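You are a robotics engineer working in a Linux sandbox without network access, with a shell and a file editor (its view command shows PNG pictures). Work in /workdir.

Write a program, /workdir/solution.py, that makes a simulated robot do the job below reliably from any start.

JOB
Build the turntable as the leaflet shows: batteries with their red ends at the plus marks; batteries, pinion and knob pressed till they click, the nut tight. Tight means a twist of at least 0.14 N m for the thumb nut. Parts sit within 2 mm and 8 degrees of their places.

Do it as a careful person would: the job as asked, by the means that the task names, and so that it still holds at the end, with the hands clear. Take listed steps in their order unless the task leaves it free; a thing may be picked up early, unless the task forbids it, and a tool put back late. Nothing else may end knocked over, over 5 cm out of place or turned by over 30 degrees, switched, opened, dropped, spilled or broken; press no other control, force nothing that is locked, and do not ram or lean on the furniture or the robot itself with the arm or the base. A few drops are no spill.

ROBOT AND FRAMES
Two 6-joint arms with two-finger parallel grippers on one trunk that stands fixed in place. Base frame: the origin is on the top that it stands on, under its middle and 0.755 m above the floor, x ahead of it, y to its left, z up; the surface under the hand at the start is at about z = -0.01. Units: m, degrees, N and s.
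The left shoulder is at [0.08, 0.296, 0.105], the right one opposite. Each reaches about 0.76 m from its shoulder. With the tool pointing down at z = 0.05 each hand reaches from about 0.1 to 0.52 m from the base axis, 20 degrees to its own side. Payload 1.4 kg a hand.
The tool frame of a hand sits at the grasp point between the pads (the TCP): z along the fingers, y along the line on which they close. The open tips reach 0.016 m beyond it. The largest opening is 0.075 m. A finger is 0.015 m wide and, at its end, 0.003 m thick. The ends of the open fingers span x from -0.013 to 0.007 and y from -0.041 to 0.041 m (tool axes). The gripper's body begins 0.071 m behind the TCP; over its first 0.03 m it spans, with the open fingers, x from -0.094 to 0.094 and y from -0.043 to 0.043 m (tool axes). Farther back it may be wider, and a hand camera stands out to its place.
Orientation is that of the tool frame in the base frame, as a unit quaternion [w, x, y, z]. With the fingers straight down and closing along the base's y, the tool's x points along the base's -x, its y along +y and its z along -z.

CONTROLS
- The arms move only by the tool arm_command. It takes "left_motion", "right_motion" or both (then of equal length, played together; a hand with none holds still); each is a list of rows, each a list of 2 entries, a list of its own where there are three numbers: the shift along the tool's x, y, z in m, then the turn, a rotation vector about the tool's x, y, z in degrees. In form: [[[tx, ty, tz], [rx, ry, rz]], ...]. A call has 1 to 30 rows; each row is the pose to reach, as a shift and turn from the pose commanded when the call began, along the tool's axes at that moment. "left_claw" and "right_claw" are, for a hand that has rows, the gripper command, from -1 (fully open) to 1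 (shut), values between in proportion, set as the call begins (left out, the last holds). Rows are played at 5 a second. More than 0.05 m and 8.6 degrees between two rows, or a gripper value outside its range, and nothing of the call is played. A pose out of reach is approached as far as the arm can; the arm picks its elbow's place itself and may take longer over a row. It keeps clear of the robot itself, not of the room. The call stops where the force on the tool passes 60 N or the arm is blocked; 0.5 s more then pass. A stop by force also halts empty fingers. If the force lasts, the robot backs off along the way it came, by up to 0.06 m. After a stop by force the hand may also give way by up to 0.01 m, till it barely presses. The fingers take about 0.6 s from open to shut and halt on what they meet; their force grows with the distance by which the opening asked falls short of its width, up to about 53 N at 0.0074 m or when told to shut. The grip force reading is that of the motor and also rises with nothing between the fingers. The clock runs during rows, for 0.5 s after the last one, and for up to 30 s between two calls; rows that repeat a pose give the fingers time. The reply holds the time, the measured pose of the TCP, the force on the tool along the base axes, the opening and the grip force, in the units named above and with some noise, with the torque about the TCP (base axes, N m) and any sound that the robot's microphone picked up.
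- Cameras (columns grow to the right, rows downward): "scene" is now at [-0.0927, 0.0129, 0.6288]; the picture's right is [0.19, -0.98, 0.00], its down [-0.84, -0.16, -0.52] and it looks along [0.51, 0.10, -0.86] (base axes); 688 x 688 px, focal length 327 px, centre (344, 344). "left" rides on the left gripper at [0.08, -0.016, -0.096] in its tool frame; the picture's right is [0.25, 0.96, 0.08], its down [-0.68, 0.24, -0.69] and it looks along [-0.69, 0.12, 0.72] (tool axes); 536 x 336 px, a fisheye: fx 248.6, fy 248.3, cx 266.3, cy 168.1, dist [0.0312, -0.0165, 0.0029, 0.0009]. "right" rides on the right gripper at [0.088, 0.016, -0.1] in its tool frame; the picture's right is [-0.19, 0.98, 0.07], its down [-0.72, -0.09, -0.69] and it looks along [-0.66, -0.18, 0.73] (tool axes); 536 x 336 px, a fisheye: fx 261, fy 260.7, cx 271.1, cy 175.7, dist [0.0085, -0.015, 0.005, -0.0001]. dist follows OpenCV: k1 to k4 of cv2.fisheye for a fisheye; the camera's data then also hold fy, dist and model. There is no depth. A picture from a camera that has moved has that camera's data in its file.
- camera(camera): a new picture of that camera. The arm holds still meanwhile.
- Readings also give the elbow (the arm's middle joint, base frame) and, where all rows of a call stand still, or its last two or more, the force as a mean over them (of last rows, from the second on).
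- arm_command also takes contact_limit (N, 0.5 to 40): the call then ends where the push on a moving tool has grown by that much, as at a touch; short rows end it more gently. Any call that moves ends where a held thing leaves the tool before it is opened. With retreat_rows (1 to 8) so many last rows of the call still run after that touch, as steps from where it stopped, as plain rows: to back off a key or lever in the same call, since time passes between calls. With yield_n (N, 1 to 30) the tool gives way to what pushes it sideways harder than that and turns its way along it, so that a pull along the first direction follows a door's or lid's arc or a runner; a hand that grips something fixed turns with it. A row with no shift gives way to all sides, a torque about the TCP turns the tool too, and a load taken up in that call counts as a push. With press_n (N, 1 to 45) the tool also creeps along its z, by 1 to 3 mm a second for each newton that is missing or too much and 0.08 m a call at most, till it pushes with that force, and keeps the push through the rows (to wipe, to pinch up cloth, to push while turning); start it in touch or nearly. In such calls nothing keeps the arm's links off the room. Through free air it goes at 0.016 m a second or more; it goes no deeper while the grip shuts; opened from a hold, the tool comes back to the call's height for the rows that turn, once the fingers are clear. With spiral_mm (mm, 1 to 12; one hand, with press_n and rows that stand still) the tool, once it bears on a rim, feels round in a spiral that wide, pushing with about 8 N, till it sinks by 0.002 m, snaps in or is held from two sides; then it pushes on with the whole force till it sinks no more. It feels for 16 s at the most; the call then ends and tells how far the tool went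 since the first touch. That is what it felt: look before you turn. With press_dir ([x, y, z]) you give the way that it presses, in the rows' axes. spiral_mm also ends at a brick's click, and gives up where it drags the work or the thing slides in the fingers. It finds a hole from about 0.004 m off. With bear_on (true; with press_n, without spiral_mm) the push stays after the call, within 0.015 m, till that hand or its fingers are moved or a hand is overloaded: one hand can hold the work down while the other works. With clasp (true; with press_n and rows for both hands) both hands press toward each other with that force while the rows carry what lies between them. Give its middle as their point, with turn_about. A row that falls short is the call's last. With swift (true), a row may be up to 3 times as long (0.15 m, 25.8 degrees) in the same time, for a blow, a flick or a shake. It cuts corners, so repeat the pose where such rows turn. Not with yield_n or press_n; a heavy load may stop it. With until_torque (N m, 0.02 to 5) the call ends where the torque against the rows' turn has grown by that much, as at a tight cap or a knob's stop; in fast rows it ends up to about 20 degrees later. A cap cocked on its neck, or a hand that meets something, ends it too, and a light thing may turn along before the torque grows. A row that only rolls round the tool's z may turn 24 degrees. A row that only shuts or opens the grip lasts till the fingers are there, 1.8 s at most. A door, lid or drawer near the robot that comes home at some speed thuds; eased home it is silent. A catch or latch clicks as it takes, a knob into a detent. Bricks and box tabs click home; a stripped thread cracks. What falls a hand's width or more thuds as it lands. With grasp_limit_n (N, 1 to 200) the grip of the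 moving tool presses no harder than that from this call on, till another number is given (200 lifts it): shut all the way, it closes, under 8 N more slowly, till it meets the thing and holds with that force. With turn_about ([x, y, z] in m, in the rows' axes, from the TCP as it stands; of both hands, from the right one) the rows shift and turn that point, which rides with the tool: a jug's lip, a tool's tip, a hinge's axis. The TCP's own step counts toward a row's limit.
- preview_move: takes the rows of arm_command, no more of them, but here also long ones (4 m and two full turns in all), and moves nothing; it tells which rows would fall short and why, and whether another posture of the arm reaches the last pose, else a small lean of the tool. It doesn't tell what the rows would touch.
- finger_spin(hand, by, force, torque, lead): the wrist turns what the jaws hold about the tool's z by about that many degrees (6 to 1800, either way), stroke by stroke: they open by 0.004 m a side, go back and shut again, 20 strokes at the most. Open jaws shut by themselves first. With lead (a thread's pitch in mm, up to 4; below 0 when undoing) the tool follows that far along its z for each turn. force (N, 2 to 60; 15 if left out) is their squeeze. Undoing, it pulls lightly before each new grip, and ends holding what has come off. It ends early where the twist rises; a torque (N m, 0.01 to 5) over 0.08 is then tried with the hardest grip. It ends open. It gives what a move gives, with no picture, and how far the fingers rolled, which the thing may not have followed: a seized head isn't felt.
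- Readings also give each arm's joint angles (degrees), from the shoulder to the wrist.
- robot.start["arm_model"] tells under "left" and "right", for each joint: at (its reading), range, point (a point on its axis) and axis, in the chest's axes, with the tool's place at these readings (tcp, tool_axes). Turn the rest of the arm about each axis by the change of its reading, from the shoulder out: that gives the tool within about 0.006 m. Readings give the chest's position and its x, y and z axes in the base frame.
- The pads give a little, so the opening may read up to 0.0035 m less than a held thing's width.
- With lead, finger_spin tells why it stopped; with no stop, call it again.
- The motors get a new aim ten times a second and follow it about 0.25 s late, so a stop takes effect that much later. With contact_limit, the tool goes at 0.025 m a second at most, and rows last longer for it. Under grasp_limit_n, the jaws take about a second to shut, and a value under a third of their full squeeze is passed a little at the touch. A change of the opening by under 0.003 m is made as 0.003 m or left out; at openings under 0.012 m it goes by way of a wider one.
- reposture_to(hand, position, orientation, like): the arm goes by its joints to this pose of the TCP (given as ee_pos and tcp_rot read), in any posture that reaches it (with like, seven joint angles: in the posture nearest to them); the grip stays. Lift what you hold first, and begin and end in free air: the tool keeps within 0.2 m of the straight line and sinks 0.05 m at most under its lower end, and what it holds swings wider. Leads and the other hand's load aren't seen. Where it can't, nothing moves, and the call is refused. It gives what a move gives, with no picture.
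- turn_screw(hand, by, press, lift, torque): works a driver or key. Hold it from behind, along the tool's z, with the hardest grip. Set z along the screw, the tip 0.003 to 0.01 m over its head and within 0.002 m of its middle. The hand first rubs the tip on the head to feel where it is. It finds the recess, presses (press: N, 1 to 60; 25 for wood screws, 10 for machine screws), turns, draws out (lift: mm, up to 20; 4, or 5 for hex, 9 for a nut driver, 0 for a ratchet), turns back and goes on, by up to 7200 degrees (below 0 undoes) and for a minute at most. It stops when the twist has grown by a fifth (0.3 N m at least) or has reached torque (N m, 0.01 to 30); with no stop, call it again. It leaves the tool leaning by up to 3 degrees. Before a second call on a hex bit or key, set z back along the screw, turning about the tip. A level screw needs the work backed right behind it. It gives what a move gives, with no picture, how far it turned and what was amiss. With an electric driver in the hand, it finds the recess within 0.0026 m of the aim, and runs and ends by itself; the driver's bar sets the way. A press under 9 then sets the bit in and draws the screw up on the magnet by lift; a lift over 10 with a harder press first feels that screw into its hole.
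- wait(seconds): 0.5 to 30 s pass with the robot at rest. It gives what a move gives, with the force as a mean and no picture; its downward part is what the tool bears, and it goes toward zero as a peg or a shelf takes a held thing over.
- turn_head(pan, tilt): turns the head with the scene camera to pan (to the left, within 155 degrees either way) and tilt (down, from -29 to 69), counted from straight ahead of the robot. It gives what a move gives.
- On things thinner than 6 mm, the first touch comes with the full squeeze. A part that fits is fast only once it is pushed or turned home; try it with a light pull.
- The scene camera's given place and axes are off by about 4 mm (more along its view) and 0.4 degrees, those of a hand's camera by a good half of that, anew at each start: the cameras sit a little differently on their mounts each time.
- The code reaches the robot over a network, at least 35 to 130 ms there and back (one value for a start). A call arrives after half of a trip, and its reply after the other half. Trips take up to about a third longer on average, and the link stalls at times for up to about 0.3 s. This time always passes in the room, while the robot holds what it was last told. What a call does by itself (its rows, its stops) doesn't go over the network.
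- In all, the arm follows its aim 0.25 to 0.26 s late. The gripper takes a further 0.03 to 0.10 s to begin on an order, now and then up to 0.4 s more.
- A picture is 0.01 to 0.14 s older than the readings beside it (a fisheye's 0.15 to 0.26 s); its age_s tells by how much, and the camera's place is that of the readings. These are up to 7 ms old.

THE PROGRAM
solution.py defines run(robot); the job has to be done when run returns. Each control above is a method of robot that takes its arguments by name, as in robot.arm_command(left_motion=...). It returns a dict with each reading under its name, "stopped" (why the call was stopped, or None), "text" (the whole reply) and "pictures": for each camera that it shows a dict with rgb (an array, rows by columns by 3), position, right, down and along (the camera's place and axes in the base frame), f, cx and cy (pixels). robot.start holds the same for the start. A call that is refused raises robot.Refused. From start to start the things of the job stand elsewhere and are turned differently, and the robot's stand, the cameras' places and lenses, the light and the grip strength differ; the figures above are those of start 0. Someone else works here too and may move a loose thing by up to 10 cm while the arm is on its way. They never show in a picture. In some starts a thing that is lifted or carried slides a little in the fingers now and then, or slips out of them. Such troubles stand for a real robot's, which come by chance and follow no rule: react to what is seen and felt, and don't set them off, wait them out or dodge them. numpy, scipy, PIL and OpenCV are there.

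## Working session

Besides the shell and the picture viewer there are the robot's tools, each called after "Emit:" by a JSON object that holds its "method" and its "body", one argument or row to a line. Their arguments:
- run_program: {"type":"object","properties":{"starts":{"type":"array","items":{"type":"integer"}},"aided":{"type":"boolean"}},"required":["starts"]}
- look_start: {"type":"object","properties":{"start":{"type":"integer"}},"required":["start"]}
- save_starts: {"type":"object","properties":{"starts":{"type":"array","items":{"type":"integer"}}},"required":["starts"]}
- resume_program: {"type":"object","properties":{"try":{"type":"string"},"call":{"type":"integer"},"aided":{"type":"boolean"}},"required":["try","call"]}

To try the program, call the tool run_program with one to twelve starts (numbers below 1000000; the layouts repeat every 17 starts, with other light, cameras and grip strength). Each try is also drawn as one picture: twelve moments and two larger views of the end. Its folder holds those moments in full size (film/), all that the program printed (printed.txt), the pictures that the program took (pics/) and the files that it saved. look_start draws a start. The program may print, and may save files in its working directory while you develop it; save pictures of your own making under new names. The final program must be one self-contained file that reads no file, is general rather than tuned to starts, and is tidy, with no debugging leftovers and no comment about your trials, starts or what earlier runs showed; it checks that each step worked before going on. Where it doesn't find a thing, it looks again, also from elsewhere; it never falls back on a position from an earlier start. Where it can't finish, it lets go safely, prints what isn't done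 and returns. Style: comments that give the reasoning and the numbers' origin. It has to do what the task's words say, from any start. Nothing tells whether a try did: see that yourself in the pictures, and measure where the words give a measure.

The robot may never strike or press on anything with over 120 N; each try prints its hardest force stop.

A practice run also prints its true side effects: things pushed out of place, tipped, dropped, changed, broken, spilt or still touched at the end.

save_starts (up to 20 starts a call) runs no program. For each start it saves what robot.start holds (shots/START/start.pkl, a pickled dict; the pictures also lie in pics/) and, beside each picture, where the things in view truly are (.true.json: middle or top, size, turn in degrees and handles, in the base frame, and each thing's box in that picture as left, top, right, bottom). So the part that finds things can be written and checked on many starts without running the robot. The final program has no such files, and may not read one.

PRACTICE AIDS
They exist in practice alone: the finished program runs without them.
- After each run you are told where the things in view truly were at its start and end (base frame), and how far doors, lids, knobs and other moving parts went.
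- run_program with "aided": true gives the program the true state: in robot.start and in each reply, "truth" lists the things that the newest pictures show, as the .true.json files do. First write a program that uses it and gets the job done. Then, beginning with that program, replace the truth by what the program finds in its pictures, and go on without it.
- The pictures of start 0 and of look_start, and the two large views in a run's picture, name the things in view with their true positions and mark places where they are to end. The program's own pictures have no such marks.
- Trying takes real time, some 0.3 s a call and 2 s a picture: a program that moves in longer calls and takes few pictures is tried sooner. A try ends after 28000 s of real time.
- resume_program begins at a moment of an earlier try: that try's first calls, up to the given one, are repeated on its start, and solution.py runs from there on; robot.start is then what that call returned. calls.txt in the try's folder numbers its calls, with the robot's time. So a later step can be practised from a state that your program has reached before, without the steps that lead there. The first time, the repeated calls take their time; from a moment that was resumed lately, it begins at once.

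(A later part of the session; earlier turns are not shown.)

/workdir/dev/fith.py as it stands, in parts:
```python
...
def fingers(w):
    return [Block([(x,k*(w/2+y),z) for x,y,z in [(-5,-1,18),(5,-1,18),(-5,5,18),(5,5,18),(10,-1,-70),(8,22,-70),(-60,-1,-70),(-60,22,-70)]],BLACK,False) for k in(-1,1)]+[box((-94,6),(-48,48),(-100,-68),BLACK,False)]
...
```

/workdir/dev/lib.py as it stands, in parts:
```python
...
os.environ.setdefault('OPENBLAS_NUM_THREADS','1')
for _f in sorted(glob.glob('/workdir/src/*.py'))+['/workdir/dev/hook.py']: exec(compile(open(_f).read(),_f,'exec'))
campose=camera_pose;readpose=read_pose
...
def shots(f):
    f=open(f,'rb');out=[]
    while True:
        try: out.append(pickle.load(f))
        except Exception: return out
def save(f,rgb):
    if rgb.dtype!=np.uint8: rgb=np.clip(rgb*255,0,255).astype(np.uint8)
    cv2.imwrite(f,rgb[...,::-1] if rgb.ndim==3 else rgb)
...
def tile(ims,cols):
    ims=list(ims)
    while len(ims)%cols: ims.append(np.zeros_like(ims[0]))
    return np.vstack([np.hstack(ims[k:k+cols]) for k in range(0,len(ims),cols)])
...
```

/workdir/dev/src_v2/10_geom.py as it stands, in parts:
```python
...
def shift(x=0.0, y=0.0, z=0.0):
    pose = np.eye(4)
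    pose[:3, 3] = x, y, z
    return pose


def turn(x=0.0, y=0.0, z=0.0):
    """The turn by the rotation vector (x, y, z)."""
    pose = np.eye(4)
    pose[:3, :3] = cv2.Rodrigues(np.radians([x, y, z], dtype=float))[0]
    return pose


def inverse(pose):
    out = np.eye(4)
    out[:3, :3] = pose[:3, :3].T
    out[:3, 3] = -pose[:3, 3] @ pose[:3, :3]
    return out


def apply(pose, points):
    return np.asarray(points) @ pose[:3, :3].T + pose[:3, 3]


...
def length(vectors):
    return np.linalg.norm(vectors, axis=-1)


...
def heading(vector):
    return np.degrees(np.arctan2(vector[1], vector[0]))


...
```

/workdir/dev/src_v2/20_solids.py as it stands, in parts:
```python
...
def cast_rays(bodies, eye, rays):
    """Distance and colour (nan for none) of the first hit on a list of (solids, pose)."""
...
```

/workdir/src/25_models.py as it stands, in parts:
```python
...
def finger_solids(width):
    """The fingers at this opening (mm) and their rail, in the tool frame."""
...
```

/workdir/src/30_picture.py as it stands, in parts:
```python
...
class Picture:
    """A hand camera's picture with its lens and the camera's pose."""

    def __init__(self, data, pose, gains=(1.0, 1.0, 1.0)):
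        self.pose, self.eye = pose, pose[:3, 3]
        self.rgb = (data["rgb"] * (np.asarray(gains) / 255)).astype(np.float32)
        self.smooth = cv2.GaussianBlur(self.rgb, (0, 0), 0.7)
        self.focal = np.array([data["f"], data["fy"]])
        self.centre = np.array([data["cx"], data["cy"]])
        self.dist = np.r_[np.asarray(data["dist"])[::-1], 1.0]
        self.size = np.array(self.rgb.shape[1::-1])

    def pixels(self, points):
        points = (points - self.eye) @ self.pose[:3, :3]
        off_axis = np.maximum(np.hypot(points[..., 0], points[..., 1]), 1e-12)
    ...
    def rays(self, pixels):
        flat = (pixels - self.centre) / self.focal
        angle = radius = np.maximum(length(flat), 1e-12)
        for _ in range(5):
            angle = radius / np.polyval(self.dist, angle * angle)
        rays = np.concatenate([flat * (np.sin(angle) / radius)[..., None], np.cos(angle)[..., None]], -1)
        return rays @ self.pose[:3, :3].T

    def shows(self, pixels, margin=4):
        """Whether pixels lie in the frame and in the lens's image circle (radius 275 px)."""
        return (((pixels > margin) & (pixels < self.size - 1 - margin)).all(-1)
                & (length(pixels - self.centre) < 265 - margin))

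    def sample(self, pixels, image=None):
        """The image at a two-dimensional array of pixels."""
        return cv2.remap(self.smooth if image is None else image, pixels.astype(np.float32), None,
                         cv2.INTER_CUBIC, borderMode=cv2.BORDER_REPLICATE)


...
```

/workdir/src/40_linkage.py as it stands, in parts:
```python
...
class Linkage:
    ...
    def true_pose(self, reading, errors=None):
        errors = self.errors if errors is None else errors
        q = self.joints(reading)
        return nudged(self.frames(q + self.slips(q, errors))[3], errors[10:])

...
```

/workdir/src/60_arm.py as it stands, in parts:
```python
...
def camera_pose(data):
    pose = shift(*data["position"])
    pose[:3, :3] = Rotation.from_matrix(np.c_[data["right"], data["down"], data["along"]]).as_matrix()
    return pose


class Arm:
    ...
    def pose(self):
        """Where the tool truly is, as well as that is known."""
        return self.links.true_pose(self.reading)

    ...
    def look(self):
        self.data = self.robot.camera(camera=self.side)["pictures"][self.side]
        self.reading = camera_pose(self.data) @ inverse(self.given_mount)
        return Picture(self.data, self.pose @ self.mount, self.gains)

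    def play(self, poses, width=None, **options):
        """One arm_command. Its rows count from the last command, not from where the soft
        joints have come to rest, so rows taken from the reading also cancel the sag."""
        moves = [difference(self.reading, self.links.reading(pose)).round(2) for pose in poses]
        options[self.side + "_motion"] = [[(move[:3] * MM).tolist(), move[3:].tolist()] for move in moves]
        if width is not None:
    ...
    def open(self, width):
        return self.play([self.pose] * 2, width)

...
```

Emit:
{"method": "run_program", "body": {
  "starts": [0,1,3,4,5,6,7,9,11,12,13,14],
  "aided": true
}}

```text
start 0: the program ran to its end; ended at 27 s after 32 calls; force stops 0; side effects: none; picture: runs/029_start0/film.png
truly, at the start (base frame, m): motor middle [0.269, 0.044, 0.006], turned 108.0 degrees; blue gear middle [0.03, 0.529, -0.003], turned -86.0 degrees; yellow gear middle [0.256, 0.361, 0.006], turned 21.0 degrees; red gear middle [0.24, 0.456, 0.008], turned -11.0 degrees; ball post middle [0.162, 0.052, 0.013], turned 113.0 degrees; ball post middle [0.177, 0.381, 0.022], turned 61.0 degrees; ball post middle [0.191, 0.437, 0.022], turned 87.0 degrees; ball post middle [0.108, 0.501, -0.002], turned -89.0 degrees; platter middle [0.436, -0.319, 0.01], turned 137.0 degrees; pinion middle [0.247, -0.011, -0.004], turned -47.0 degrees; battery middle [0.458, -0.107, 0.006], turned 42.0 degrees; battery middle [0.237, -0.413, 0.006], turned -1.0 degrees; battery middle [0.33, 0.047, -0.003], turned 174.0 degrees; thumb nut middle [0.204, -0.352, 0.007], turned -64.0 degrees; speed knob middle [0.435, -0.183, 0.007], turned -17.0 degrees; turntable housing middle [0.283, 0.191, 0.042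], turned -85.0 degrees
truly, at the end (base frame, m): motor middle [0.269, 0.044, 0.006], turned 108.0 degrees; blue gear middle [0.03, 0.529, -0.003], turned -86.0 degrees; yellow gear middle [0.256, 0.361, 0.006], turned 21.0 degrees; red gear middle [0.24, 0.456, 0.008], turned -11.0 degrees; ball post middle [0.162, 0.052, 0.013], turned 113.0 degrees; ball post middle [0.177, 0.381, 0.022], turned 61.0 degrees; ball post middle [0.191, 0.437, 0.022], turned 87.0 degrees; ball post middle [0.108, 0.501, -0.002], turned -89.0 degrees; platter middle [0.436, -0.319, 0.01], turned 137.0 degrees; pinion middle [0.247, -0.011, -0.004], turned -47.0 degrees; battery middle [0.458, -0.107, 0.006], turned 42.0 degrees; battery middle [0.237, -0.413, 0.006], turned -1.0 degrees; battery middle [0.33, 0.047, -0.003], turned 174.0 degrees; thumb nut middle [0.204, -0.352, 0.007], turned -64.0 degrees; speed knob middle [0.435, -0.183, 0.007], turned -17.0 degrees; turntable leaflet middle [0.379, 0.52, 0.132], turned -85.0 degrees

start 1: the program ran to its end; ended at 28 s after 32 calls; force stops 0; side effects: none; picture: runs/029_start1/film.png
truly, at the start (base frame, m): motor middle [0.222, -0.169, 0.017], turned -23.0 degrees; blue gear middle [0.302, 0.289, 0.008], turned 42.0 degrees; yellow gear middle [0.295, 0.52, 0.008], turned 59.0 degrees; red gear middle [0.312, 0.416, 0.01], turned 83.0 degrees; ball post middle [0.241, 0.299, 0.024], turned -21.0 degrees; ball post middle [0.234, 0.343, 0.024], turned 42.0 degrees; ball post middle [0.211, 0.423, 0.024], turned -79.0 degrees; ball post middle [0.16, 0.507, 0.015], turned 77.0 degrees; platter middle [0.431, -0.347, 0.012], turned 42.0 degrees; pinion middle [0.35, -0.031, -0.002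], turned 134.0 degrees; battery middle [0.303, -0.424, 0.008], turned 150.0 degrees; battery middle [0.207, -0.356, 0.008], turned -78.0 degrees; battery middle [0.377, -0.17, 0.008], turned -55.0 degrees; thumb nut middle [0.284, -0.314, 0.009], turned 37.0 degrees; speed knob middle [0.247, -0.445, 0.009], turned -131.0 degrees; turntable housing middle [0.33, 0.136, 0.044], turned -90.0 degrees
truly, at the end (base frame, m): motor middle [0.222, -0.169, 0.017], turned -23.0 degrees; blue gear middle [0.302, 0.289, 0.008], turned 42.0 degrees; yellow gear middle [0.295, 0.52, 0.008], turned 59.0 degrees; red gear middle [0.312, 0.416, 0.01], turned 83.0 degrees; ball post middle [0.241, 0.299, 0.024], turned -21.0 degrees; ball post middle [0.234, 0.343, 0.024], turned 42.0 degrees; ball post middle [0.211, 0.423, 0.024], turned -79.0 degrees; ball post middle [0.16, 0.507, 0.015], turned 77.0 degrees; platter middle [0.431, -0.347, 0.012], turned 42.0 degrees; pinion middle [0.35, -0.031, -0.002], turned 134.0 degrees; battery middle [0.303, -0.424, 0.008], turned 150.0 degrees; battery middle [0.207, -0.356, 0.008], turned -78.0 degrees; battery middle [0.377, -0.17, 0.008], turned -55.0 degrees; thumb nut middle [0.284, -0.314, 0.009], turned 37.0 degrees; speed knob middle [0.247, -0.445, 0.009], turned -131.0 degrees; pair of orange shorts middle [0.129, 0.892, 0.191], its own corners (two of the hem, then the upper outer ends) [[0.088, 0.902, 0.158], [0.09, 0.783, 0.159], [0.199, 0.772, 0.162], [0.226, 0.912, 0.16]], the middle of its top edge [0.15, 0.814, 0.159], 18% lying open

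start 3: the program ran to its end; ended at 30 s after 32 calls; force stops 0; side effects: none; picture: runs/029_start3/film.png
truly, at the start (base frame, m): motor middle [0.158, -0.159, 0.006], turned 79.0 degrees; blue gear middle [0.303, 0.336, 0.006], turned -69.0 degrees; yellow gear middle [0.29, 0.549, 0.006], turned -67.0 degrees; red gear middle [0.298, 0.402, 0.008], turned 101.0 degrees; ball post middle [0.243, 0.348, 0.022], turned 74.0 degrees; ball post middle [0.22, 0.294, 0.022], turned -37.0 degrees; ball post middle [0.242, 0.428, 0.022], turned 138.0 degrees; ball post middle [0.198, 0.448, 0.022], turned -27.0 degrees; platter middle [0.43, -0.371, 0.01], turned -149.0 degrees; pinion middle [0.196, -0.208, 0.005], turned 2.0 degrees; battery middle [0.188, -0.03, -0.003], turned 109.0 degrees; battery middle [0.378, -0.096, -0.003], turned 170.0 degrees; battery middle [0.372, -0.033, -0.003], turned -7.0 degrees; thumb nut middle [0.241, -0.414, 0.007], turned -168.0 degrees; speed knob middle [0.426, -0.205, 0.007], turned -69.0 degrees; turntable housing middle [0.313, 0.152, 0.042], turned -91.0 degrees
truly, at the end (base frame, m): motor middle [0.158, -0.159, 0.006], turned 79.0 degrees; blue gear middle [0.303, 0.336, 0.006], turned -69.0 degrees; yellow gear middle [0.29, 0.549, 0.006], turned -67.0 degrees; red gear middle [0.298, 0.402, 0.008], turned 101.0 degrees; ball post middle [0.243, 0.348, 0.022], turned 74.0 degrees; ball post middle [0.22, 0.294, 0.022], turned -37.0 degrees; ball post middle [0.242, 0.428, 0.022], turned 138.0 degrees; ball post middle [0.198, 0.448, 0.022], turned -27.0 degrees; platter middle [0.43, -0.371, 0.01], turned -149.0 degrees; pinion middle [0.196, -0.208, 0.005], turned 2.0 degrees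; battery middle [0.378, -0.096, -0.003], turned 170.0 degrees; battery middle [0.372, -0.033, -0.003], turned -7.0 degrees; thumb nut middle [0.241, -0.414, 0.007], turned -168.0 degrees; speed knob middle [0.426, -0.205, 0.007], turned -69.0 degrees; turntable leaflet middle [0.441, 0.47, 0.132], turned -91.0 degrees; pair of orange shorts middle [0.119, 0.909, 0.189], its own corners (two of the hem, then the upper outer ends) [[0.077, 0.921, 0.157], [0.079, 0.801, 0.157], [0.187, 0.789, 0.16], [0.216, 0.929, 0.158]], the middle of its top edge [0.139, 0.832, 0.157], 18% lying open

start 4: the program ran to its end; ended at 31 s after 32 calls; force stops 0; side effects: none; picture: runs/029_start4/film.png
truly, at the start (base frame, m): motor middle [0.298, 0.048, 0.008], turned -165.0 degrees; blue gear middle [0.224, 0.656, 0.008], turned 106.0 degrees; yellow gear middle [0.284, 0.378, 0.008], turned 151.0 degrees; red gear middle [0.289, 0.438, 0.01], turned -70.0 degrees; ball post middle [0.209, 0.39, 0.024], turned -82.0 degrees; ball post middle [0.186, 0.419, 0.024], turned 13.0 degrees; ball post middle [0.206, 0.443, 0.024], turned 46.0 degrees; ball post middle [0.201, 0.62, 0.024], turned -111.0 degrees; platter middle [0.395, -0.33, 0.012], turned -42.0 degrees; pinion middle [0.139, -0.206, -0.002], turned -98.0 degrees; battery middle [0.26, -0.378, 0.009], turned 140.0 degrees; battery middle [0.472, -0.108, 0.009], turned -10.0 degrees; battery middle [0.376, -0.068, 0.0], turned -127.0 degrees; thumb nut middle [0.161, -0.356, 0.005], turned 166.0 degrees; speed knob middle [0.381, -0.01, 0.0], turned 85.0 degrees; turntable leaflet middle [0.425, 0.511, 0.134], turned -90.0 degrees
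truly, at the end (base frame, m): blue gear middle [0.224, 0.656, 0.008], turned 106.0 degrees; yellow gear middle [0.284, 0.378, 0.008], turned 151.0 degrees; red gear middle [0.289, 0.438, 0.01], turned -70.0 degrees; ball post middle [0.209, 0.39, 0.024], turned -82.0 degrees; ball post middle [0.186, 0.419, 0.024], turned 13.0 degrees; ball post middle [0.206, 0.443, 0.024], turned 46.0 degrees; ball post middle [0.201, 0.62, 0.024], turned -111.0 degrees; platter middle [0.395, -0.33, 0.012], turned -42.0 degrees; pinion middle [0.139, -0.206, -0.002], turned -98.0 degrees; battery middle [0.26, -0.378, 0.009], turned 140.0 degrees; battery middle [0.472, -0.108, 0.009], turned -10.0 degrees; battery middle [0.376, -0.068, 0.0], turned -127.0 degrees; thumb nut middle [0.161, -0.356, 0.005], turned 166.0 degrees; turntable leaflet middle [0.425, 0.511, 0.134], turned -90.0 degrees; carton leaflet middle [0.239, -0.299, -0.21], turned 180.0 degrees; turntable housing middle [0.3, 0.192, 0.044], turned -90.0 degrees

start 5: the program ran to its end; ended at 28 s after 32 calls; force stops 0; side effects: none; picture: runs/029_start5/film.png
truly, at the start (base frame, m): motor middle [0.234, -0.182, 0.019], turned 41.0 degrees; blue gear middle [0.269, 0.332, 0.01], turned 159.0 degrees; yellow gear middle [0.271, 0.554, 0.01], turned -147.0 degrees; red gear middle [0.296, 0.383, 0.011], turned -20.0 degrees; ball post middle [0.206, 0.323, 0.025], turned 130.0 degrees; ball post middle [0.226, 0.352, 0.025], turned -165.0 degrees; ball post middle [0.259, 0.44, 0.025], turned 140.0 degrees; ball post middle [0.328, 0.48, 0.025], turned 90.0 degrees; platter middle [0.41, -0.394, 0.014], turned 140.0 degrees; pinion middle [0.252, -0.007, 0.0], turned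 -14.0 degrees; battery middle [0.368, -0.1, 0.001], turned 60.0 degrees; battery middle [0.328, -0.006, 0.001], turned -29.0 degrees; battery middle [0.395, -0.037, 0.001], turned 131.0 degrees; thumb nut middle [0.178, -0.287, 0.01], turned -8.0 degrees; speed knob middle [0.161, -0.367, 0.011], turned 166.0 degrees; turntable housing middle [0.307, 0.143, 0.045], turned -94.0 degrees
truly, at the end (base frame, m): motor middle [0.234, -0.182, 0.019], turned 41.0 degrees; blue gear middle [0.269, 0.332, 0.01], turned 159.0 degrees; yellow gear middle [0.271, 0.554, 0.01], turned -147.0 degrees; red gear middle [0.296, 0.383, 0.011], turned -20.0 degrees; ball post middle [0.206, 0.323, 0.025], turned 130.0 degrees; ball post middle [0.226, 0.352, 0.025], turned -165.0 degrees; ball post middle [0.259, 0.44, 0.025], turned 140.0 degrees; ball post middle [0.328, 0.48, 0.025], turned 90.0 degrees; platter middle [0.41, -0.394, 0.014], turned 140.0 degrees; pinion middle [0.252, -0.007, 0.0], turned -14.0 degrees; battery middle [0.368, -0.1, 0.001], turned 60.0 degrees; battery middle [0.328, -0.006, 0.001], turned -29.0 degrees; battery middle [0.395, -0.037, 0.001], turned 131.0 degrees; thumb nut middle [0.178, -0.287, 0.01], turned -8.0 degrees; speed knob middle [0.161, -0.367, 0.011], turned 166.0 degrees; pair of orange shorts middle [0.15, 0.908, 0.192], its own corners (two of the hem, then the upper outer ends) [[0.109, 0.922, 0.16], [0.105, 0.802, 0.16], [0.213, 0.785, 0.163], [0.248, 0.924, 0.161]], the middle of its top edge [0.167, 0.83, 0.16], 18% lying open

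start 6: the program ran to its end; ended at 28 s after 32 calls; force stops 0; side effects: none; picture: runs/029_start6/film.png
truly, at the start (base frame, m): blue gear middle [0.259, 0.613, 0.007], turned 42.0 degrees; yellow gear middle [0.293, 0.357, 0.007], turned -92.0 degrees; red gear middle [0.279, 0.456, 0.009], turned 46.0 degrees; ball post middle [0.191, 0.237, 0.023], turned 133.0 degrees; ball post middle [0.188, 0.439, 0.023], turned -144.0 degrees; ball post middle [0.189, 0.394, 0.023], turned -131.0 degrees; ball post middle [0.186, 0.559, 0.023], turned 111.0 degrees; platter middle [0.448, -0.3, 0.011], turned 122.0 degrees; pinion middle [0.16, -0.129, -0.003], turned 19.0 degrees; battery middle [0.395, -0.056, -0.002], turned 148.0 degrees; battery middle [0.194, -0.298, 0.006], turned 172.0 degrees; battery middle [0.51, 0.019, 0.007], turned 11.0 degrees; thumb nut middle [0.279, -0.349, 0.007], turned 161.0 degrees; speed knob middle [0.473, -0.023, 0.008], turned 135.0 degrees; blue backdrop board middle [0.363, 0.152, 0.0], turned -89.0 degrees; turntable housing middle [0.312, 0.193, 0.043], turned -89.0 degrees
truly, at the end (base frame, m): blue gear middle [0.259, 0.613, 0.007], turned 42.0 degrees; yellow gear middle [0.293, 0.357, 0.007], turned -92.0 degrees; red gear middle [0.279, 0.456, 0.009], turned 46.0 degrees; ball post middle [0.188, 0.439, 0.023], turned -144.0 degrees; ball post middle [0.189, 0.394, 0.023], turned -131.0 degrees; ball post middle [0.186, 0.559, 0.023], turned 111.0 degrees; platter middle [0.448, -0.3, 0.011], turned 122.0 degrees; pinion middle [0.16, -0.129, -0.003], turned 19.0 degrees; battery middle [0.395, -0.056, -0.002], turned 148.0 degrees; battery middle [0.194, -0.298, 0.006], turned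 172.0 degrees; battery middle [0.51, 0.019, 0.007], turned 11.0 degrees; thumb nut middle [0.279, -0.349, 0.007], turned 161.0 degrees; speed knob middle [0.473, -0.023, 0.008], turned 135.0 degrees; turntable leaflet middle [0.427, 0.516, 0.133], turned -89.0 degrees; turntable housing middle [0.312, 0.193, 0.043], turned -89.0 degrees

start 7: the program ran to its end; ended at 30 s after 32 calls; force stops 0; side effects: none; picture: runs/029_start7/film.png
truly, at the start (base frame, m): motor middle [0.215, -0.216, 0.018], turned 179.0 degrees; blue gear middle [0.228, 0.357, 0.009], turned -160.0 degrees; yellow gear middle [0.181, 0.617, 0.009], turned -111.0 degrees; red gear middle [0.218, 0.444, 0.01], turned 118.0 degrees; ball post middle [0.17, 0.446, 0.025], turned -171.0 degrees; ball post middle [0.149, 0.238, 0.025], turned 152.0 degrees; ball post middle [0.172, 0.485, 0.025], turned -135.0 degrees; ball post middle [0.121, 0.629, 0.025], turned -87.0 degrees; platter middle [0.413, -0.301, 0.013], turned 82.0 degrees; pinion middle [0.267, -0.24, 0.008], turned -110.0 degrees; battery middle [0.495, -0.018, 0.009], turned 96.0 degrees; battery middle [0.205, -0.27, 0.009], turned -140.0 degrees; battery middle [0.449, -0.143, 0.009], turned 174.0 degrees; thumb nut middle [0.372, 0.066, 0.0], turned -132.0 degrees; speed knob middle [0.212, -0.317, 0.01], turned -34.0 degrees; turntable leaflet middle [0.358, 0.538, 0.134], turned -84.0 degrees
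truly, at the end (base frame, m): motor middle [0.215, -0.216, 0.018], turned 179.0 degrees; yellow gear middle [0.181, 0.617, 0.009], turned -111.0 degrees; red gear middle [0.218, 0.444, 0.01], turned 118.0 degrees; ball post middle [0.17, 0.446, 0.025], turned -171.0 degrees; ball post middle [0.172, 0.485, 0.025], turned -135.0 degrees; ball post middle [0.121, 0.629, 0.025], turned -87.0 degrees; platter middle [0.413, -0.301, 0.013], turned 82.0 degrees; pinion middle [0.267, -0.24, 0.008], turned -110.0 degrees; battery middle [0.495, -0.018, 0.009], turned 96.0 degrees; battery middle [0.205, -0.27, 0.009], turned -140.0 degrees; battery middle [0.449, -0.143, 0.009], turned 174.0 degrees; speed knob middle [0.212, -0.317, 0.01], turned -34.0 degrees; turntable leaflet middle [0.358, 0.538, 0.134], turned -84.0 degrees; turntable housing middle [0.27, 0.207, 0.045], turned -84.0 degrees; pair of orange shorts middle [-0.015, 0.935, 0.191], its own corners (two of the hem, then the upper outer ends) [[-0.057, 0.941, 0.159], [-0.041, 0.823, 0.159], [0.068, 0.824, 0.162], [0.079, 0.967, 0.16]], the middle of its top edge [0.015, 0.86, 0.159], 18% lying open

start 9: the program ran to its end; ended at 34 s after 32 calls; force stops 0; side effects: none; picture: runs/029_start9/film.png
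truly, at the start (base frame, m): motor middle [0.332, 0.054, 0.01], turned -10.0 degrees; blue gear middle [0.172, 0.65, 0.01], turned 82.0 degrees; yellow gear middle [0.253, 0.368, 0.01], turned -70.0 degrees; red gear middle [0.246, 0.456, 0.011], turned 31.0 degrees; ball post middle [0.182, 0.372, 0.025], turned 116.0 degrees; ball post middle [0.176, 0.437, 0.025], turned 128.0 degrees; ball post middle [0.162, 0.481, 0.025], turned 65.0 degrees; ball post middle [0.183, 0.603, 0.025], turned -11.0 degrees; platter middle [0.43, -0.292, 0.014], turned 24.0 degrees; pinion middle [0.324, -0.13, 0.009], turned -8.0 degrees; battery middle [0.487, 0.024, 0.01], turned 4.0 degrees; battery middle [0.397, -0.064, 0.007], turned -86.0 degrees; battery middle [0.357, -0.018, 0.001], turned -98.0 degrees; thumb nut middle [0.231, -0.346, 0.01], turned 97.0 degrees; speed knob middle [0.236, -0.252, 0.011], turned -7.0 degrees; turntable leaflet middle [0.383, 0.549, 0.135], turned -84.0 degrees
truly, at the end (base frame, m): blue gear middle [0.172, 0.65, 0.01], turned 82.0 degrees; yellow gear middle [0.253, 0.368, 0.01], turned -70.0 degrees; red gear middle [0.246, 0.456, 0.011], turned 31.0 degrees; ball post middle [0.182, 0.372, 0.025], turned 116.0 degrees; ball post middle [0.176, 0.437, 0.025], turned 128.0 degrees; ball post middle [0.162, 0.481, 0.025], turned 65.0 degrees; ball post middle [0.183, 0.603, 0.025], turned -11.0 degrees; platter middle [0.43, -0.292, 0.014], turned 24.0 degrees; pinion middle [0.324, -0.13, 0.009], turned -8.0 degrees; battery middle [0.397, -0.064, 0.007], turned -86.0 degrees; battery middle [0.357, -0.018, 0.001], turned -98.0 degrees; thumb nut middle [0.231, -0.346, 0.01], turned 97.0 degrees; speed knob middle [0.236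, -0.252, 0.011], turned -7.0 degrees; turntable leaflet middle [0.383, 0.549, 0.135], turned -84.0 degrees; turntable housing middle [0.285, 0.218, 0.045], turned -85.0 degrees; carton leaflet middle [0.269, -0.276, -0.209], turned -175.0 degrees

start 11: the program ran to its end; ended at 27 s after 32 calls; force stops 0; side effects: none; picture: runs/029_start11/film.png
truly, at the start (base frame, m): motor middle [0.18, -0.161, 0.02], turned -18.0 degrees; blue gear middle [0.262, 0.625, 0.011], turned -67.0 degrees; yellow gear middle [0.268, 0.348, 0.011], turned 95.0 degrees; red gear middle [0.265, 0.42, 0.013], turned -42.0 degrees; ball post middle [0.225, 0.36, 0.027], turned -55.0 degrees; ball post middle [0.165, 0.234, 0.018], turned 6.0 degrees; ball post middle [0.204, 0.435, 0.027], turned -119.0 degrees; ball post middle [0.128, 0.497, 0.018], turned -37.0 degrees; platter middle [0.421, -0.343, 0.015], turned 143.0 degrees; pinion middle [0.248, 0.02, 0.001], turned 7.0 degrees; battery middle [0.353, -0.021, 0.002], turned -10.0 degrees; battery middle [0.478, -0.056, 0.011], turned -147.0 degrees; battery middle [0.42, -0.04, 0.011], turned -111.0 degrees; thumb nut middle [0.189, -0.283, 0.012], turned 87.0 degrees; speed knob middle [0.164, -0.339, 0.012], turned -121.0 degrees; turntable housing middle [0.298, 0.167, 0.047], turned -92.0 degrees
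truly, at the end (base frame, m): motor middle [0.18, -0.161, 0.02], turned -18.0 degrees; blue gear middle [0.262, 0.625, 0.011], turned -67.0 degrees; yellow gear middle [0.268, 0.348, 0.011], turned 95.0 degrees; red gear middle [0.265, 0.42, 0.013], turned -42.0 degrees; ball post middle [0.225, 0.36, 0.027], turned -55.0 degrees; ball post middle [0.165, 0.234, 0.018], turned 6.0 degrees; ball post middle [0.204, 0.435, 0.027], turned -119.0 degrees; ball post middle [0.128, 0.497, 0.018], turned -37.0 degrees; platter middle [0.421, -0.343, 0.015], turned 143.0 degrees; battery middle [0.478, -0.056, 0.011], turned -147.0 degrees; battery middle [0.42, -0.04, 0.011], turned -111.0 degrees; thumb nut middle [0.189, -0.283, 0.012], turned 87.0 degrees; speed knob middle [0.164, -0.339, 0.012], turned -121.0 degrees; turntable leaflet middle [0.429, 0.483, 0.137], turned -92.0 degrees; turntable housing middle [0.298, 0.167, 0.047], turned -92.0 degrees; pair of orange shorts middle [0.113, 0.926, 0.193], its own corners (two of the hem, then the upper outer ends) [[0.071, 0.938, 0.161], [0.071, 0.818, 0.161], [0.18, 0.805, 0.164], [0.21, 0.945, 0.162]], the middle of its top edge [0.132, 0.848, 0.161], 18% lying open

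start 12: the program ran to its end; ended at 31 s after 32 calls; force stops 0; side effects: none; picture: runs/029_start12/film.png
truly, at the start (base frame, m): motor middle [0.232, 0.018, 0.008], turned -53.0 degrees; blue gear middle [0.25, 0.589, 0.008], turned 155.0 degrees; yellow gear middle [0.21, 0.385, 0.008], turned -78.0 degrees; red gear middle [0.248, 0.45, 0.01], turned -14.0 degrees; ball post middle [0.229, 0.511, 0.024], turned 20.0 degrees; ball post middle [0.173, 0.447, 0.024], turned 170.0 degrees; ball post middle [0.175, 0.542, 0.024], turned 88.0 degrees; platter middle [0.334, -0.337, 0.012], turned -12.0 degrees; pinion middle [0.153, -0.024, -0.002], turned 144.0 degrees; battery middle [0.438, -0.131, 0.008], turned 113.0 degrees; battery middle [0.297, -0.059, -0.001], turned 17.0 degrees; battery middle [0.4, -0.035, 0.008], turned 85.0 degrees; thumb nut middle [0.119, -0.354, 0.008], turned 0.0 degrees; speed knob middle [0.161, -0.237, 0.009], turned 60.0 degrees; turntable leaflet middle [0.406, 0.506, 0.133], turned -93.0 degrees; pair of orange shorts middle [0.098, 0.955, 0.19], its own corners (two of the hem, then the upper outer ends) [[0.057, 0.967, 0.158], [0.055, 0.848, 0.158], [0.163, 0.832, 0.161], [0.196, 0.972, 0.159]], the middle of its top edge [0.116, 0.877, 0.158], 18% lying open
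truly, at the end (base frame, m): motor middle [0.232, 0.018, 0.008], turned -53.0 degrees; blue gear middle [0.25, 0.589, 0.008], turned 155.0 degrees; yellow gear middle [0.21, 0.385, 0.008], turned -78.0 degrees; red gear middle [0.248, 0.45, 0.01], turned -14.0 degrees; ball post middle [0.229, 0.511, 0.024], turned 20.0 degrees; ball post middle [0.173, 0.447, 0.024], turned 170.0 degrees; ball post middle [0.175, 0.542, 0.024], turned 88.0 degrees; platter middle [0.334, -0.337, 0.012], turned -12.0 degrees; pinion middle [0.153, -0.024, -0.002], turned 144.0 degrees; battery middle [0.438, -0.131, 0.008], turned 113.0 degrees; battery middle [0.297, -0.059, -0.001], turned 17.0 degrees; battery middle [0.4, -0.035, 0.008], turned 85.0 degrees; thumb nut middle [0.119, -0.354, 0.008], turned 0.0 degrees; speed knob middle [0.161, -0.237, 0.009], turned 60.0 degrees; turntable leaflet middle [0.406, 0.506, 0.133], turned -93.0 degrees; carton leaflet middle [0.187, -0.297, -0.211], turned 177.0 degrees

start 13: the program ran to its end; ended at 30 s after 32 calls; force stops 0; side effects: none; picture: runs/029_start13/film.png
truly, at the start (base frame, m): motor middle [0.344, -0.035, 0.01], turned -77.0 degrees; blue gear middle [0.128, 0.507, 0.001], turned -66.0 degrees; yellow gear middle [0.205, 0.004, 0.001], turned 178.0 degrees; red gear middle [0.345, 0.389, 0.011], turned 173.0 degrees; ball post middle [0.244, 0.319, 0.025], turned -162.0 degrees; ball post middle [0.265, 0.433, 0.025], turned -9.0 degrees; ball post middle [0.226, 0.477, 0.001], turned -97.0 degrees; ball post middle [0.222, 0.509, 0.016], turned 165.0 degrees; platter middle [0.369, -0.355, 0.014], turned 26.0 degrees; pinion middle [0.384, -0.019, 0.0], turned -105.0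 degrees; battery middle [0.52, -0.041, 0.01], turned -46.0 degrees; battery middle [0.383, -0.105, 0.001], turned -101.0 degrees; battery middle [0.437, -0.096, 0.009], turned 4.0 degrees; thumb nut middle [0.272, -0.438, 0.01], turned -63.0 degrees; speed knob middle [0.148, -0.321, 0.004], turned 88.0 degrees; turntable housing middle [0.341, 0.149, 0.045], turned -96.0 degrees
truly, at the end (base frame, m): motor middle [0.344, -0.035, 0.01], turned -77.0 degrees; blue gear middle [0.128, 0.507, 0.001], turned -66.0 degrees; red gear middle [0.345, 0.389, 0.011], turned 173.0 degrees; ball post middle [0.244, 0.319, 0.025], turned -162.0 degrees; ball post middle [0.265, 0.433, 0.025], turned -9.0 degrees; ball post middle [0.226, 0.477, 0.001], turned -97.0 degrees; ball post middle [0.222, 0.509, 0.016], turned 165.0 degrees; platter middle [0.369, -0.355, 0.014], turned 26.0 degrees; battery middle [0.52, -0.041, 0.01], turned -46.0 degrees; battery middle [0.383, -0.105, 0.001], turned -101.0 degrees; battery middle [0.437, -0.096, 0.009], turned 4.0 degrees; thumb nut middle [0.272, -0.438, 0.01], turned -63.0 degrees; speed knob middle [0.148, -0.321, 0.004], turned 88.0 degrees; carton leaflet middle [0.233, -0.334, -0.209], turned 174.0 degrees; blue backdrop board middle [0.386, 0.101, 0.003], turned -96.0 degrees; turntable housing middle [0.341, 0.149, 0.045], turned -96.0 degrees

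start 14: the program ran to its end; ended at 28 s after 32 calls; force stops 0; side effects: none; picture: runs/029_start14/film.png
truly, at the start (base frame, m): motor middle [0.153, -0.14, 0.018], turned 164.0 degrees; blue gear middle [0.307, 0.362, 0.009], turned 53.0 degrees; yellow gear middle [0.286, 0.58, 0.009], turned 109.0 degrees; red gear middle [0.303, 0.449, 0.01], turned 132.0 degrees; ball post middle [0.224, 0.37, 0.025], turned 99.0 degrees; ball post middle [0.251, 0.431, 0.025], turned 46.0 degrees; ball post middle [0.219, 0.465, 0.025], turned 19.0 degrees; ball post middle [0.138, 0.56, 0.016], turned 92.0 degrees; platter middle [0.377, -0.33, 0.013], turned -20.0 degrees; pinion middle [0.28, -0.067, -0.001], turned 178.0 degrees; battery middle [0.477, 0.066, 0.009], turned 91.0 degrees; battery middle [0.364, -0.066, 0.0], turned -42.0 degrees; battery middle [0.378, 0.02, 0.0], turned 170.0 degrees; thumb nut middle [0.2, -0.378, 0.009], turned -56.0 degrees; speed knob middle [0.159, -0.264, 0.01], turned -146.0 degrees; blue backdrop board middle [0.348, 0.154, 0.002], turned -94.0 degrees
truly, at the end (base frame, m): motor middle [0.153, -0.14, 0.018], turned 164.0 degrees; blue gear middle [0.307, 0.362, 0.009], turned 53.0 degrees; yellow gear middle [0.286, 0.58, 0.009], turned 109.0 degrees; red gear middle [0.303, 0.449, 0.01], turned 132.0 degrees; ball post middle [0.224, 0.37, 0.025], turned 99.0 degrees; ball post middle [0.251, 0.431, 0.025], turned 46.0 degrees; ball post middle [0.219, 0.465, 0.025], turned 19.0 degrees; ball post middle [0.138, 0.56, 0.016], turned 92.0 degrees; platter middle [0.377, -0.33, 0.013], turned -20.0 degrees; pinion middle [0.28, -0.067, -0.001], turned 178.0 degrees; battery middle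 [0.477, 0.066, 0.009], turned 91.0 degrees; battery middle [0.364, -0.066, 0.0], turned -42.0 degrees; battery middle [0.378, 0.02, 0.0], turned 170.0 degrees; thumb nut middle [0.2, -0.378, 0.009], turned -56.0 degrees; speed knob middle [0.159, -0.264, 0.01], turned -146.0 degrees; turntable leaflet middle [0.448, 0.511, 0.134], turned -94.0 degrees
```

```bash
cd /workdir && python - <<'E'
import re
p='src/30_picture.py';s=open(p).read()
s=s.replace('''    """A hand camera's picture with its lens and the camera's pose."""

    def __init__(self, data, pose, gains=(1.0, 1.0, 1.0)):
        self.pose, self.eye = pose, pose[:3, 3]
        self.rgb = (data["rgb"] * (np.asarray(gains) / 255)).astype(np.float32)
''','''    """A hand camera's picture with its lens, the camera's pose and the hand's (solids, pose)."""

    def __init__(self, data, pose, gains, hand):
        self.pose, self.eye, self.hand = pose, pose[:3, 3], hand
        self.rgb = (data["rgb"] * (gains / 255)).astype(np.float32)
''')
s=s.replace('''    def sample(self, pixels, image=None):''','''    @functools.cached_property
    def clear(self):
        """An image that is 1 where the room shows, and 0 on and near the fingers."""
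        pixels = np.mgrid[2:self.size[0]:4, 2:self.size[1]:4].T
        depth, _ = cast_rays([self.hand], self.eye, self.rays(pixels).reshape(-1, 3))
        clear = np.isinf(depth).reshape(pixels.shape[:2]) & self.shows(pixels, 0)
        return cv2.resize(cv2.erode(np.float32(clear), None, borderValue=0), self.size)

    def sample(self, pixels, image=None):''')
open(p,'w').write(s)
p='src/60_arm.py';s=open(p).read()
s=s.replace('''        self.reading = camera_pose(self.data) @ inverse(self.given_mount)
        return Picture(self.data, self.pose @ self.mount, self.gains)
''','''        self.reading = camera_pose(self.data) @ inverse(self.given_mount)
        return self.develop(self.data)

    def develop(self, data):
        """A picture from the camera's data, with the calibration as it is now."""
        tool = self.links.true_pose(camera_pose(data) @ inverse(self.given_mount))
        return Picture(data, tool @ self.mount, self.gains, (finger_solids(self.width), tool))
''')
open(p,'w').write(s)
E
cat > dev/off.py <<'E'
# offline helpers
import sys;sys.path.insert(0,'/workdir/dev')
import lib
from lib import *
class _S: log=open('/tmp/off.log','w',buffering=1);n=0;truth=None
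lib.SPY=_S
def load(d,ck=None):
    f=sorted(glob.glob(d+'/ck*.pkl'),key=lambda f:int(f.split('ck')[-1][:-4]))[-1] if ck is None else f'{d}/ck{ck}.pkl'
    st=pickle.load(open(f,'rb'));sh=shots(d+'/shots.pk');T={}
    for s in sh:
        for t in s['truth'] or []:
            k=(t['name'],)+tuple(np.round(t['centre'],3))
            if not any(o[0]==k[0] and length(np.array(o[1:])-k[1:])<.005 for o in T): T[k]=t
    A={a.side:a for a in st['arms']}
    return st,A,sh,list(T.values())
def named(T,n): return [t for t in T if t['name']==n]
E
cat > /tmp/a.py <<'E'
import sys;sys.path.insert(0,'/workdir/dev')
from off import *
G=np.stack([*np.meshgrid(np.arange(.75,-.15,-.004),np.arange(.9,-.7,-.004),indexing='ij'),np.zeros((225,400))],-1)
ims=[]
for d in sorted(glob.glob('runs/029_*'),key=lambda d:int(d.split('start')[1])):
    st,A,sh,T=load(d);C=[]
    for s in sh:
        p=A[s['cam']].develop(s);px=p.pixels(G);c=p.sample(px);c[p.sample(px,p.clear)<.9]=np.nan;C.append(c)
    m=np.nan_to_num(np.nanmedian(C,0));m=np.ascontiguousarray(np.clip(m*255*1.2,0,255).astype(np.uint8));cv2.putText(m,d[-7:],(3,14),0,.5,(255,255,0));ims.append(m)
    print(d,len(T),[(t['name'][:14],t['centre'],t['yaw']) for t in T if t['name'] in('turntable housing','blue backdrop board','turntable leaflet')])
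save('/tmp/m.png',tile(ims,3))
E
python /tmp/a.py 2>&1 | grep -v Warn
```

```text
  m=np.nan_to_num(np.nanmedian(C,0));m=np.ascontiguousarray(np.clip(m*255*1.2,0,255).astype(np.uint8));cv2.putText(m,d[-7:],(3,14),0,.5,(255,255,0));ims.append(m)
runs/029_start0 18 [('turntable hous', [0.283, 0.191, 0.042], -85.0), ('blue backdrop ', [0.336, 0.152, 0.0], -85.0), ('turntable leaf', [0.379, 0.52, 0.132], -85.0)]
runs/029_start1 18 [('turntable hous', [0.33, 0.136, 0.044], -90.0), ('turntable leaf', [0.455, 0.456, 0.134], -90.0)]
runs/029_start3 18 [('turntable hous', [0.313, 0.152, 0.042], -91.0), ('turntable leaf', [0.441, 0.47, 0.132], -91.0)]
runs/029_start4 18 [('turntable leaf', [0.425, 0.511, 0.134], -90.0), ('turntable hous', [0.3, 0.192, 0.044], -90.0)]
runs/029_start5 18 [('turntable hous', [0.307, 0.143, 0.045], -94.0), ('turntable leaf', [0.45, 0.454, 0.135], -94.0)]
runs/029_start6 18 [('blue backdrop ', [0.363, 0.152, 0.0], -89.0), ('turntable hous', [0.312, 0.193, 0.043], -89.0), ('turntable leaf', [0.427, 0.516, 0.133], -89.0)]
runs/029_start7 17 [('turntable leaf', [0.358, 0.538, 0.134], -84.0), ('turntable hous', [0.27, 0.207, 0.045], -84.0)]
runs/029_start9 17 [('turntable leaf', [0.383, 0.549, 0.135], -84.0), ('turntable hous', [0.285, 0.218, 0.045], -85.0)]
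runs/029_start11 18 [('turntable hous', [0.298, 0.167, 0.047], -92.0), ('turntable leaf', [0.429, 0.483, 0.137], -92.0), ('blue backdrop ', [0.346, 0.122, 0.005], -92.0)]
runs/029_start12 20 [('turntable leaf', [0.406, 0.506, 0.133], -93.0), ('turntable hous', [0.268, 0.192, 0.044], -93.0), ('blue backdrop ', [0.316, 0.147, 0.001], -93.0)]
runs/029_start13 19 [('turntable hous', [0.341, 0.149, 0.045], -96.0), ('turntable leaf', [0.496, 0.454, 0.135], -96.0), ('blue backdrop ', [0.386, 0.101, 0.003], -96.0)]
runs/029_start14 18 [('blue backdrop ', [0.348, 0.154, 0.002], -94.0), ('turntable hous', [0.302, 0.201, 0.045], -94.0), ('turntable leaf', [0.448, 0.511, 0.134], -94.0)]
```

View /tmp/m.png

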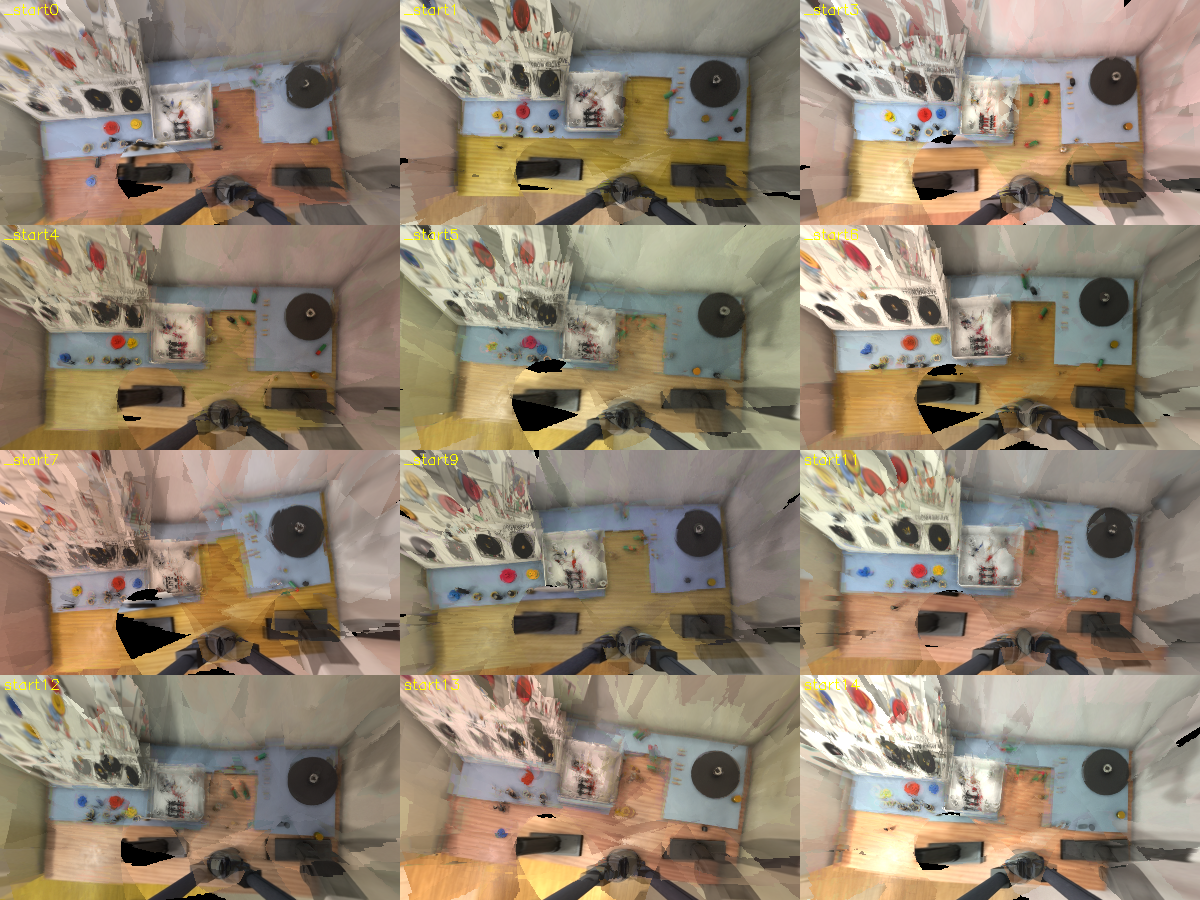

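```bash
cd /workdir && cat >> dev/off.py <<'E'
def true_housing(T):
    h=named(T,'turntable housing')[0];l=named(T,'turntable leaflet')[0]
    yaw=heading(np.array(l['centre'])-h['centre'])-heading([.125,.3195])
    return shift(*h['centre'][:2],h['foot_top_z'][0])@turn(z=yaw)
def true_board(T): return true_housing(T)@shift(.05,-.043)
def dirs(n): return sorted(glob.glob(f'/workdir/runs/{n}_*'),key=lambda d:int(d.split('start')[1]))
E
cat > /tmp/a.py <<'E'
import sys;sys.path.insert(0,'/workdir/dev')
from off import *
xs=np.arange(.25,-.42,-.00125);ys=np.arange(.7,-.7,-.00125)
G=np.stack([*np.meshgrid(xs,ys,indexing='ij'),np.zeros((len(xs),len(ys)))],-1)
S=0;W=1e-6
for d in dirs(sys.argv[1]):
    st,A,sh,T=load(d);P=apply(true_board(T),G)
    for s in sh:
        p=A[s['cam']].develop(s);px=p.pixels(P);w=(p.sample(px,p.clear).clip(0,1)*(.25/length(P-p.eye))**4)[...,None];S=S+w*p.sample(px);W=W+w
m=np.ascontiguousarray(np.clip(S/W*300,0,255).astype(np.uint8))
for v in np.arange(-.6,.61,.1):
    u=int((.7-v)/.00125);cv2.line(m,(u,0),(u,999),(0,0,0),1);cv2.putText(m,'%.1f'%v,(u+2,12),0,.4,(255,255,0))
    u=int((.25-v)/.00125);cv2.line(m,(0,u),(1999,u),(0,0,0),1);cv2.putText(m,'%.1f'%v,(2,u-2),0,.4,(255,255,0))
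save('/tmp/m.png',m)
E
python /tmp/a.py 029
```

```text
(no output)
```

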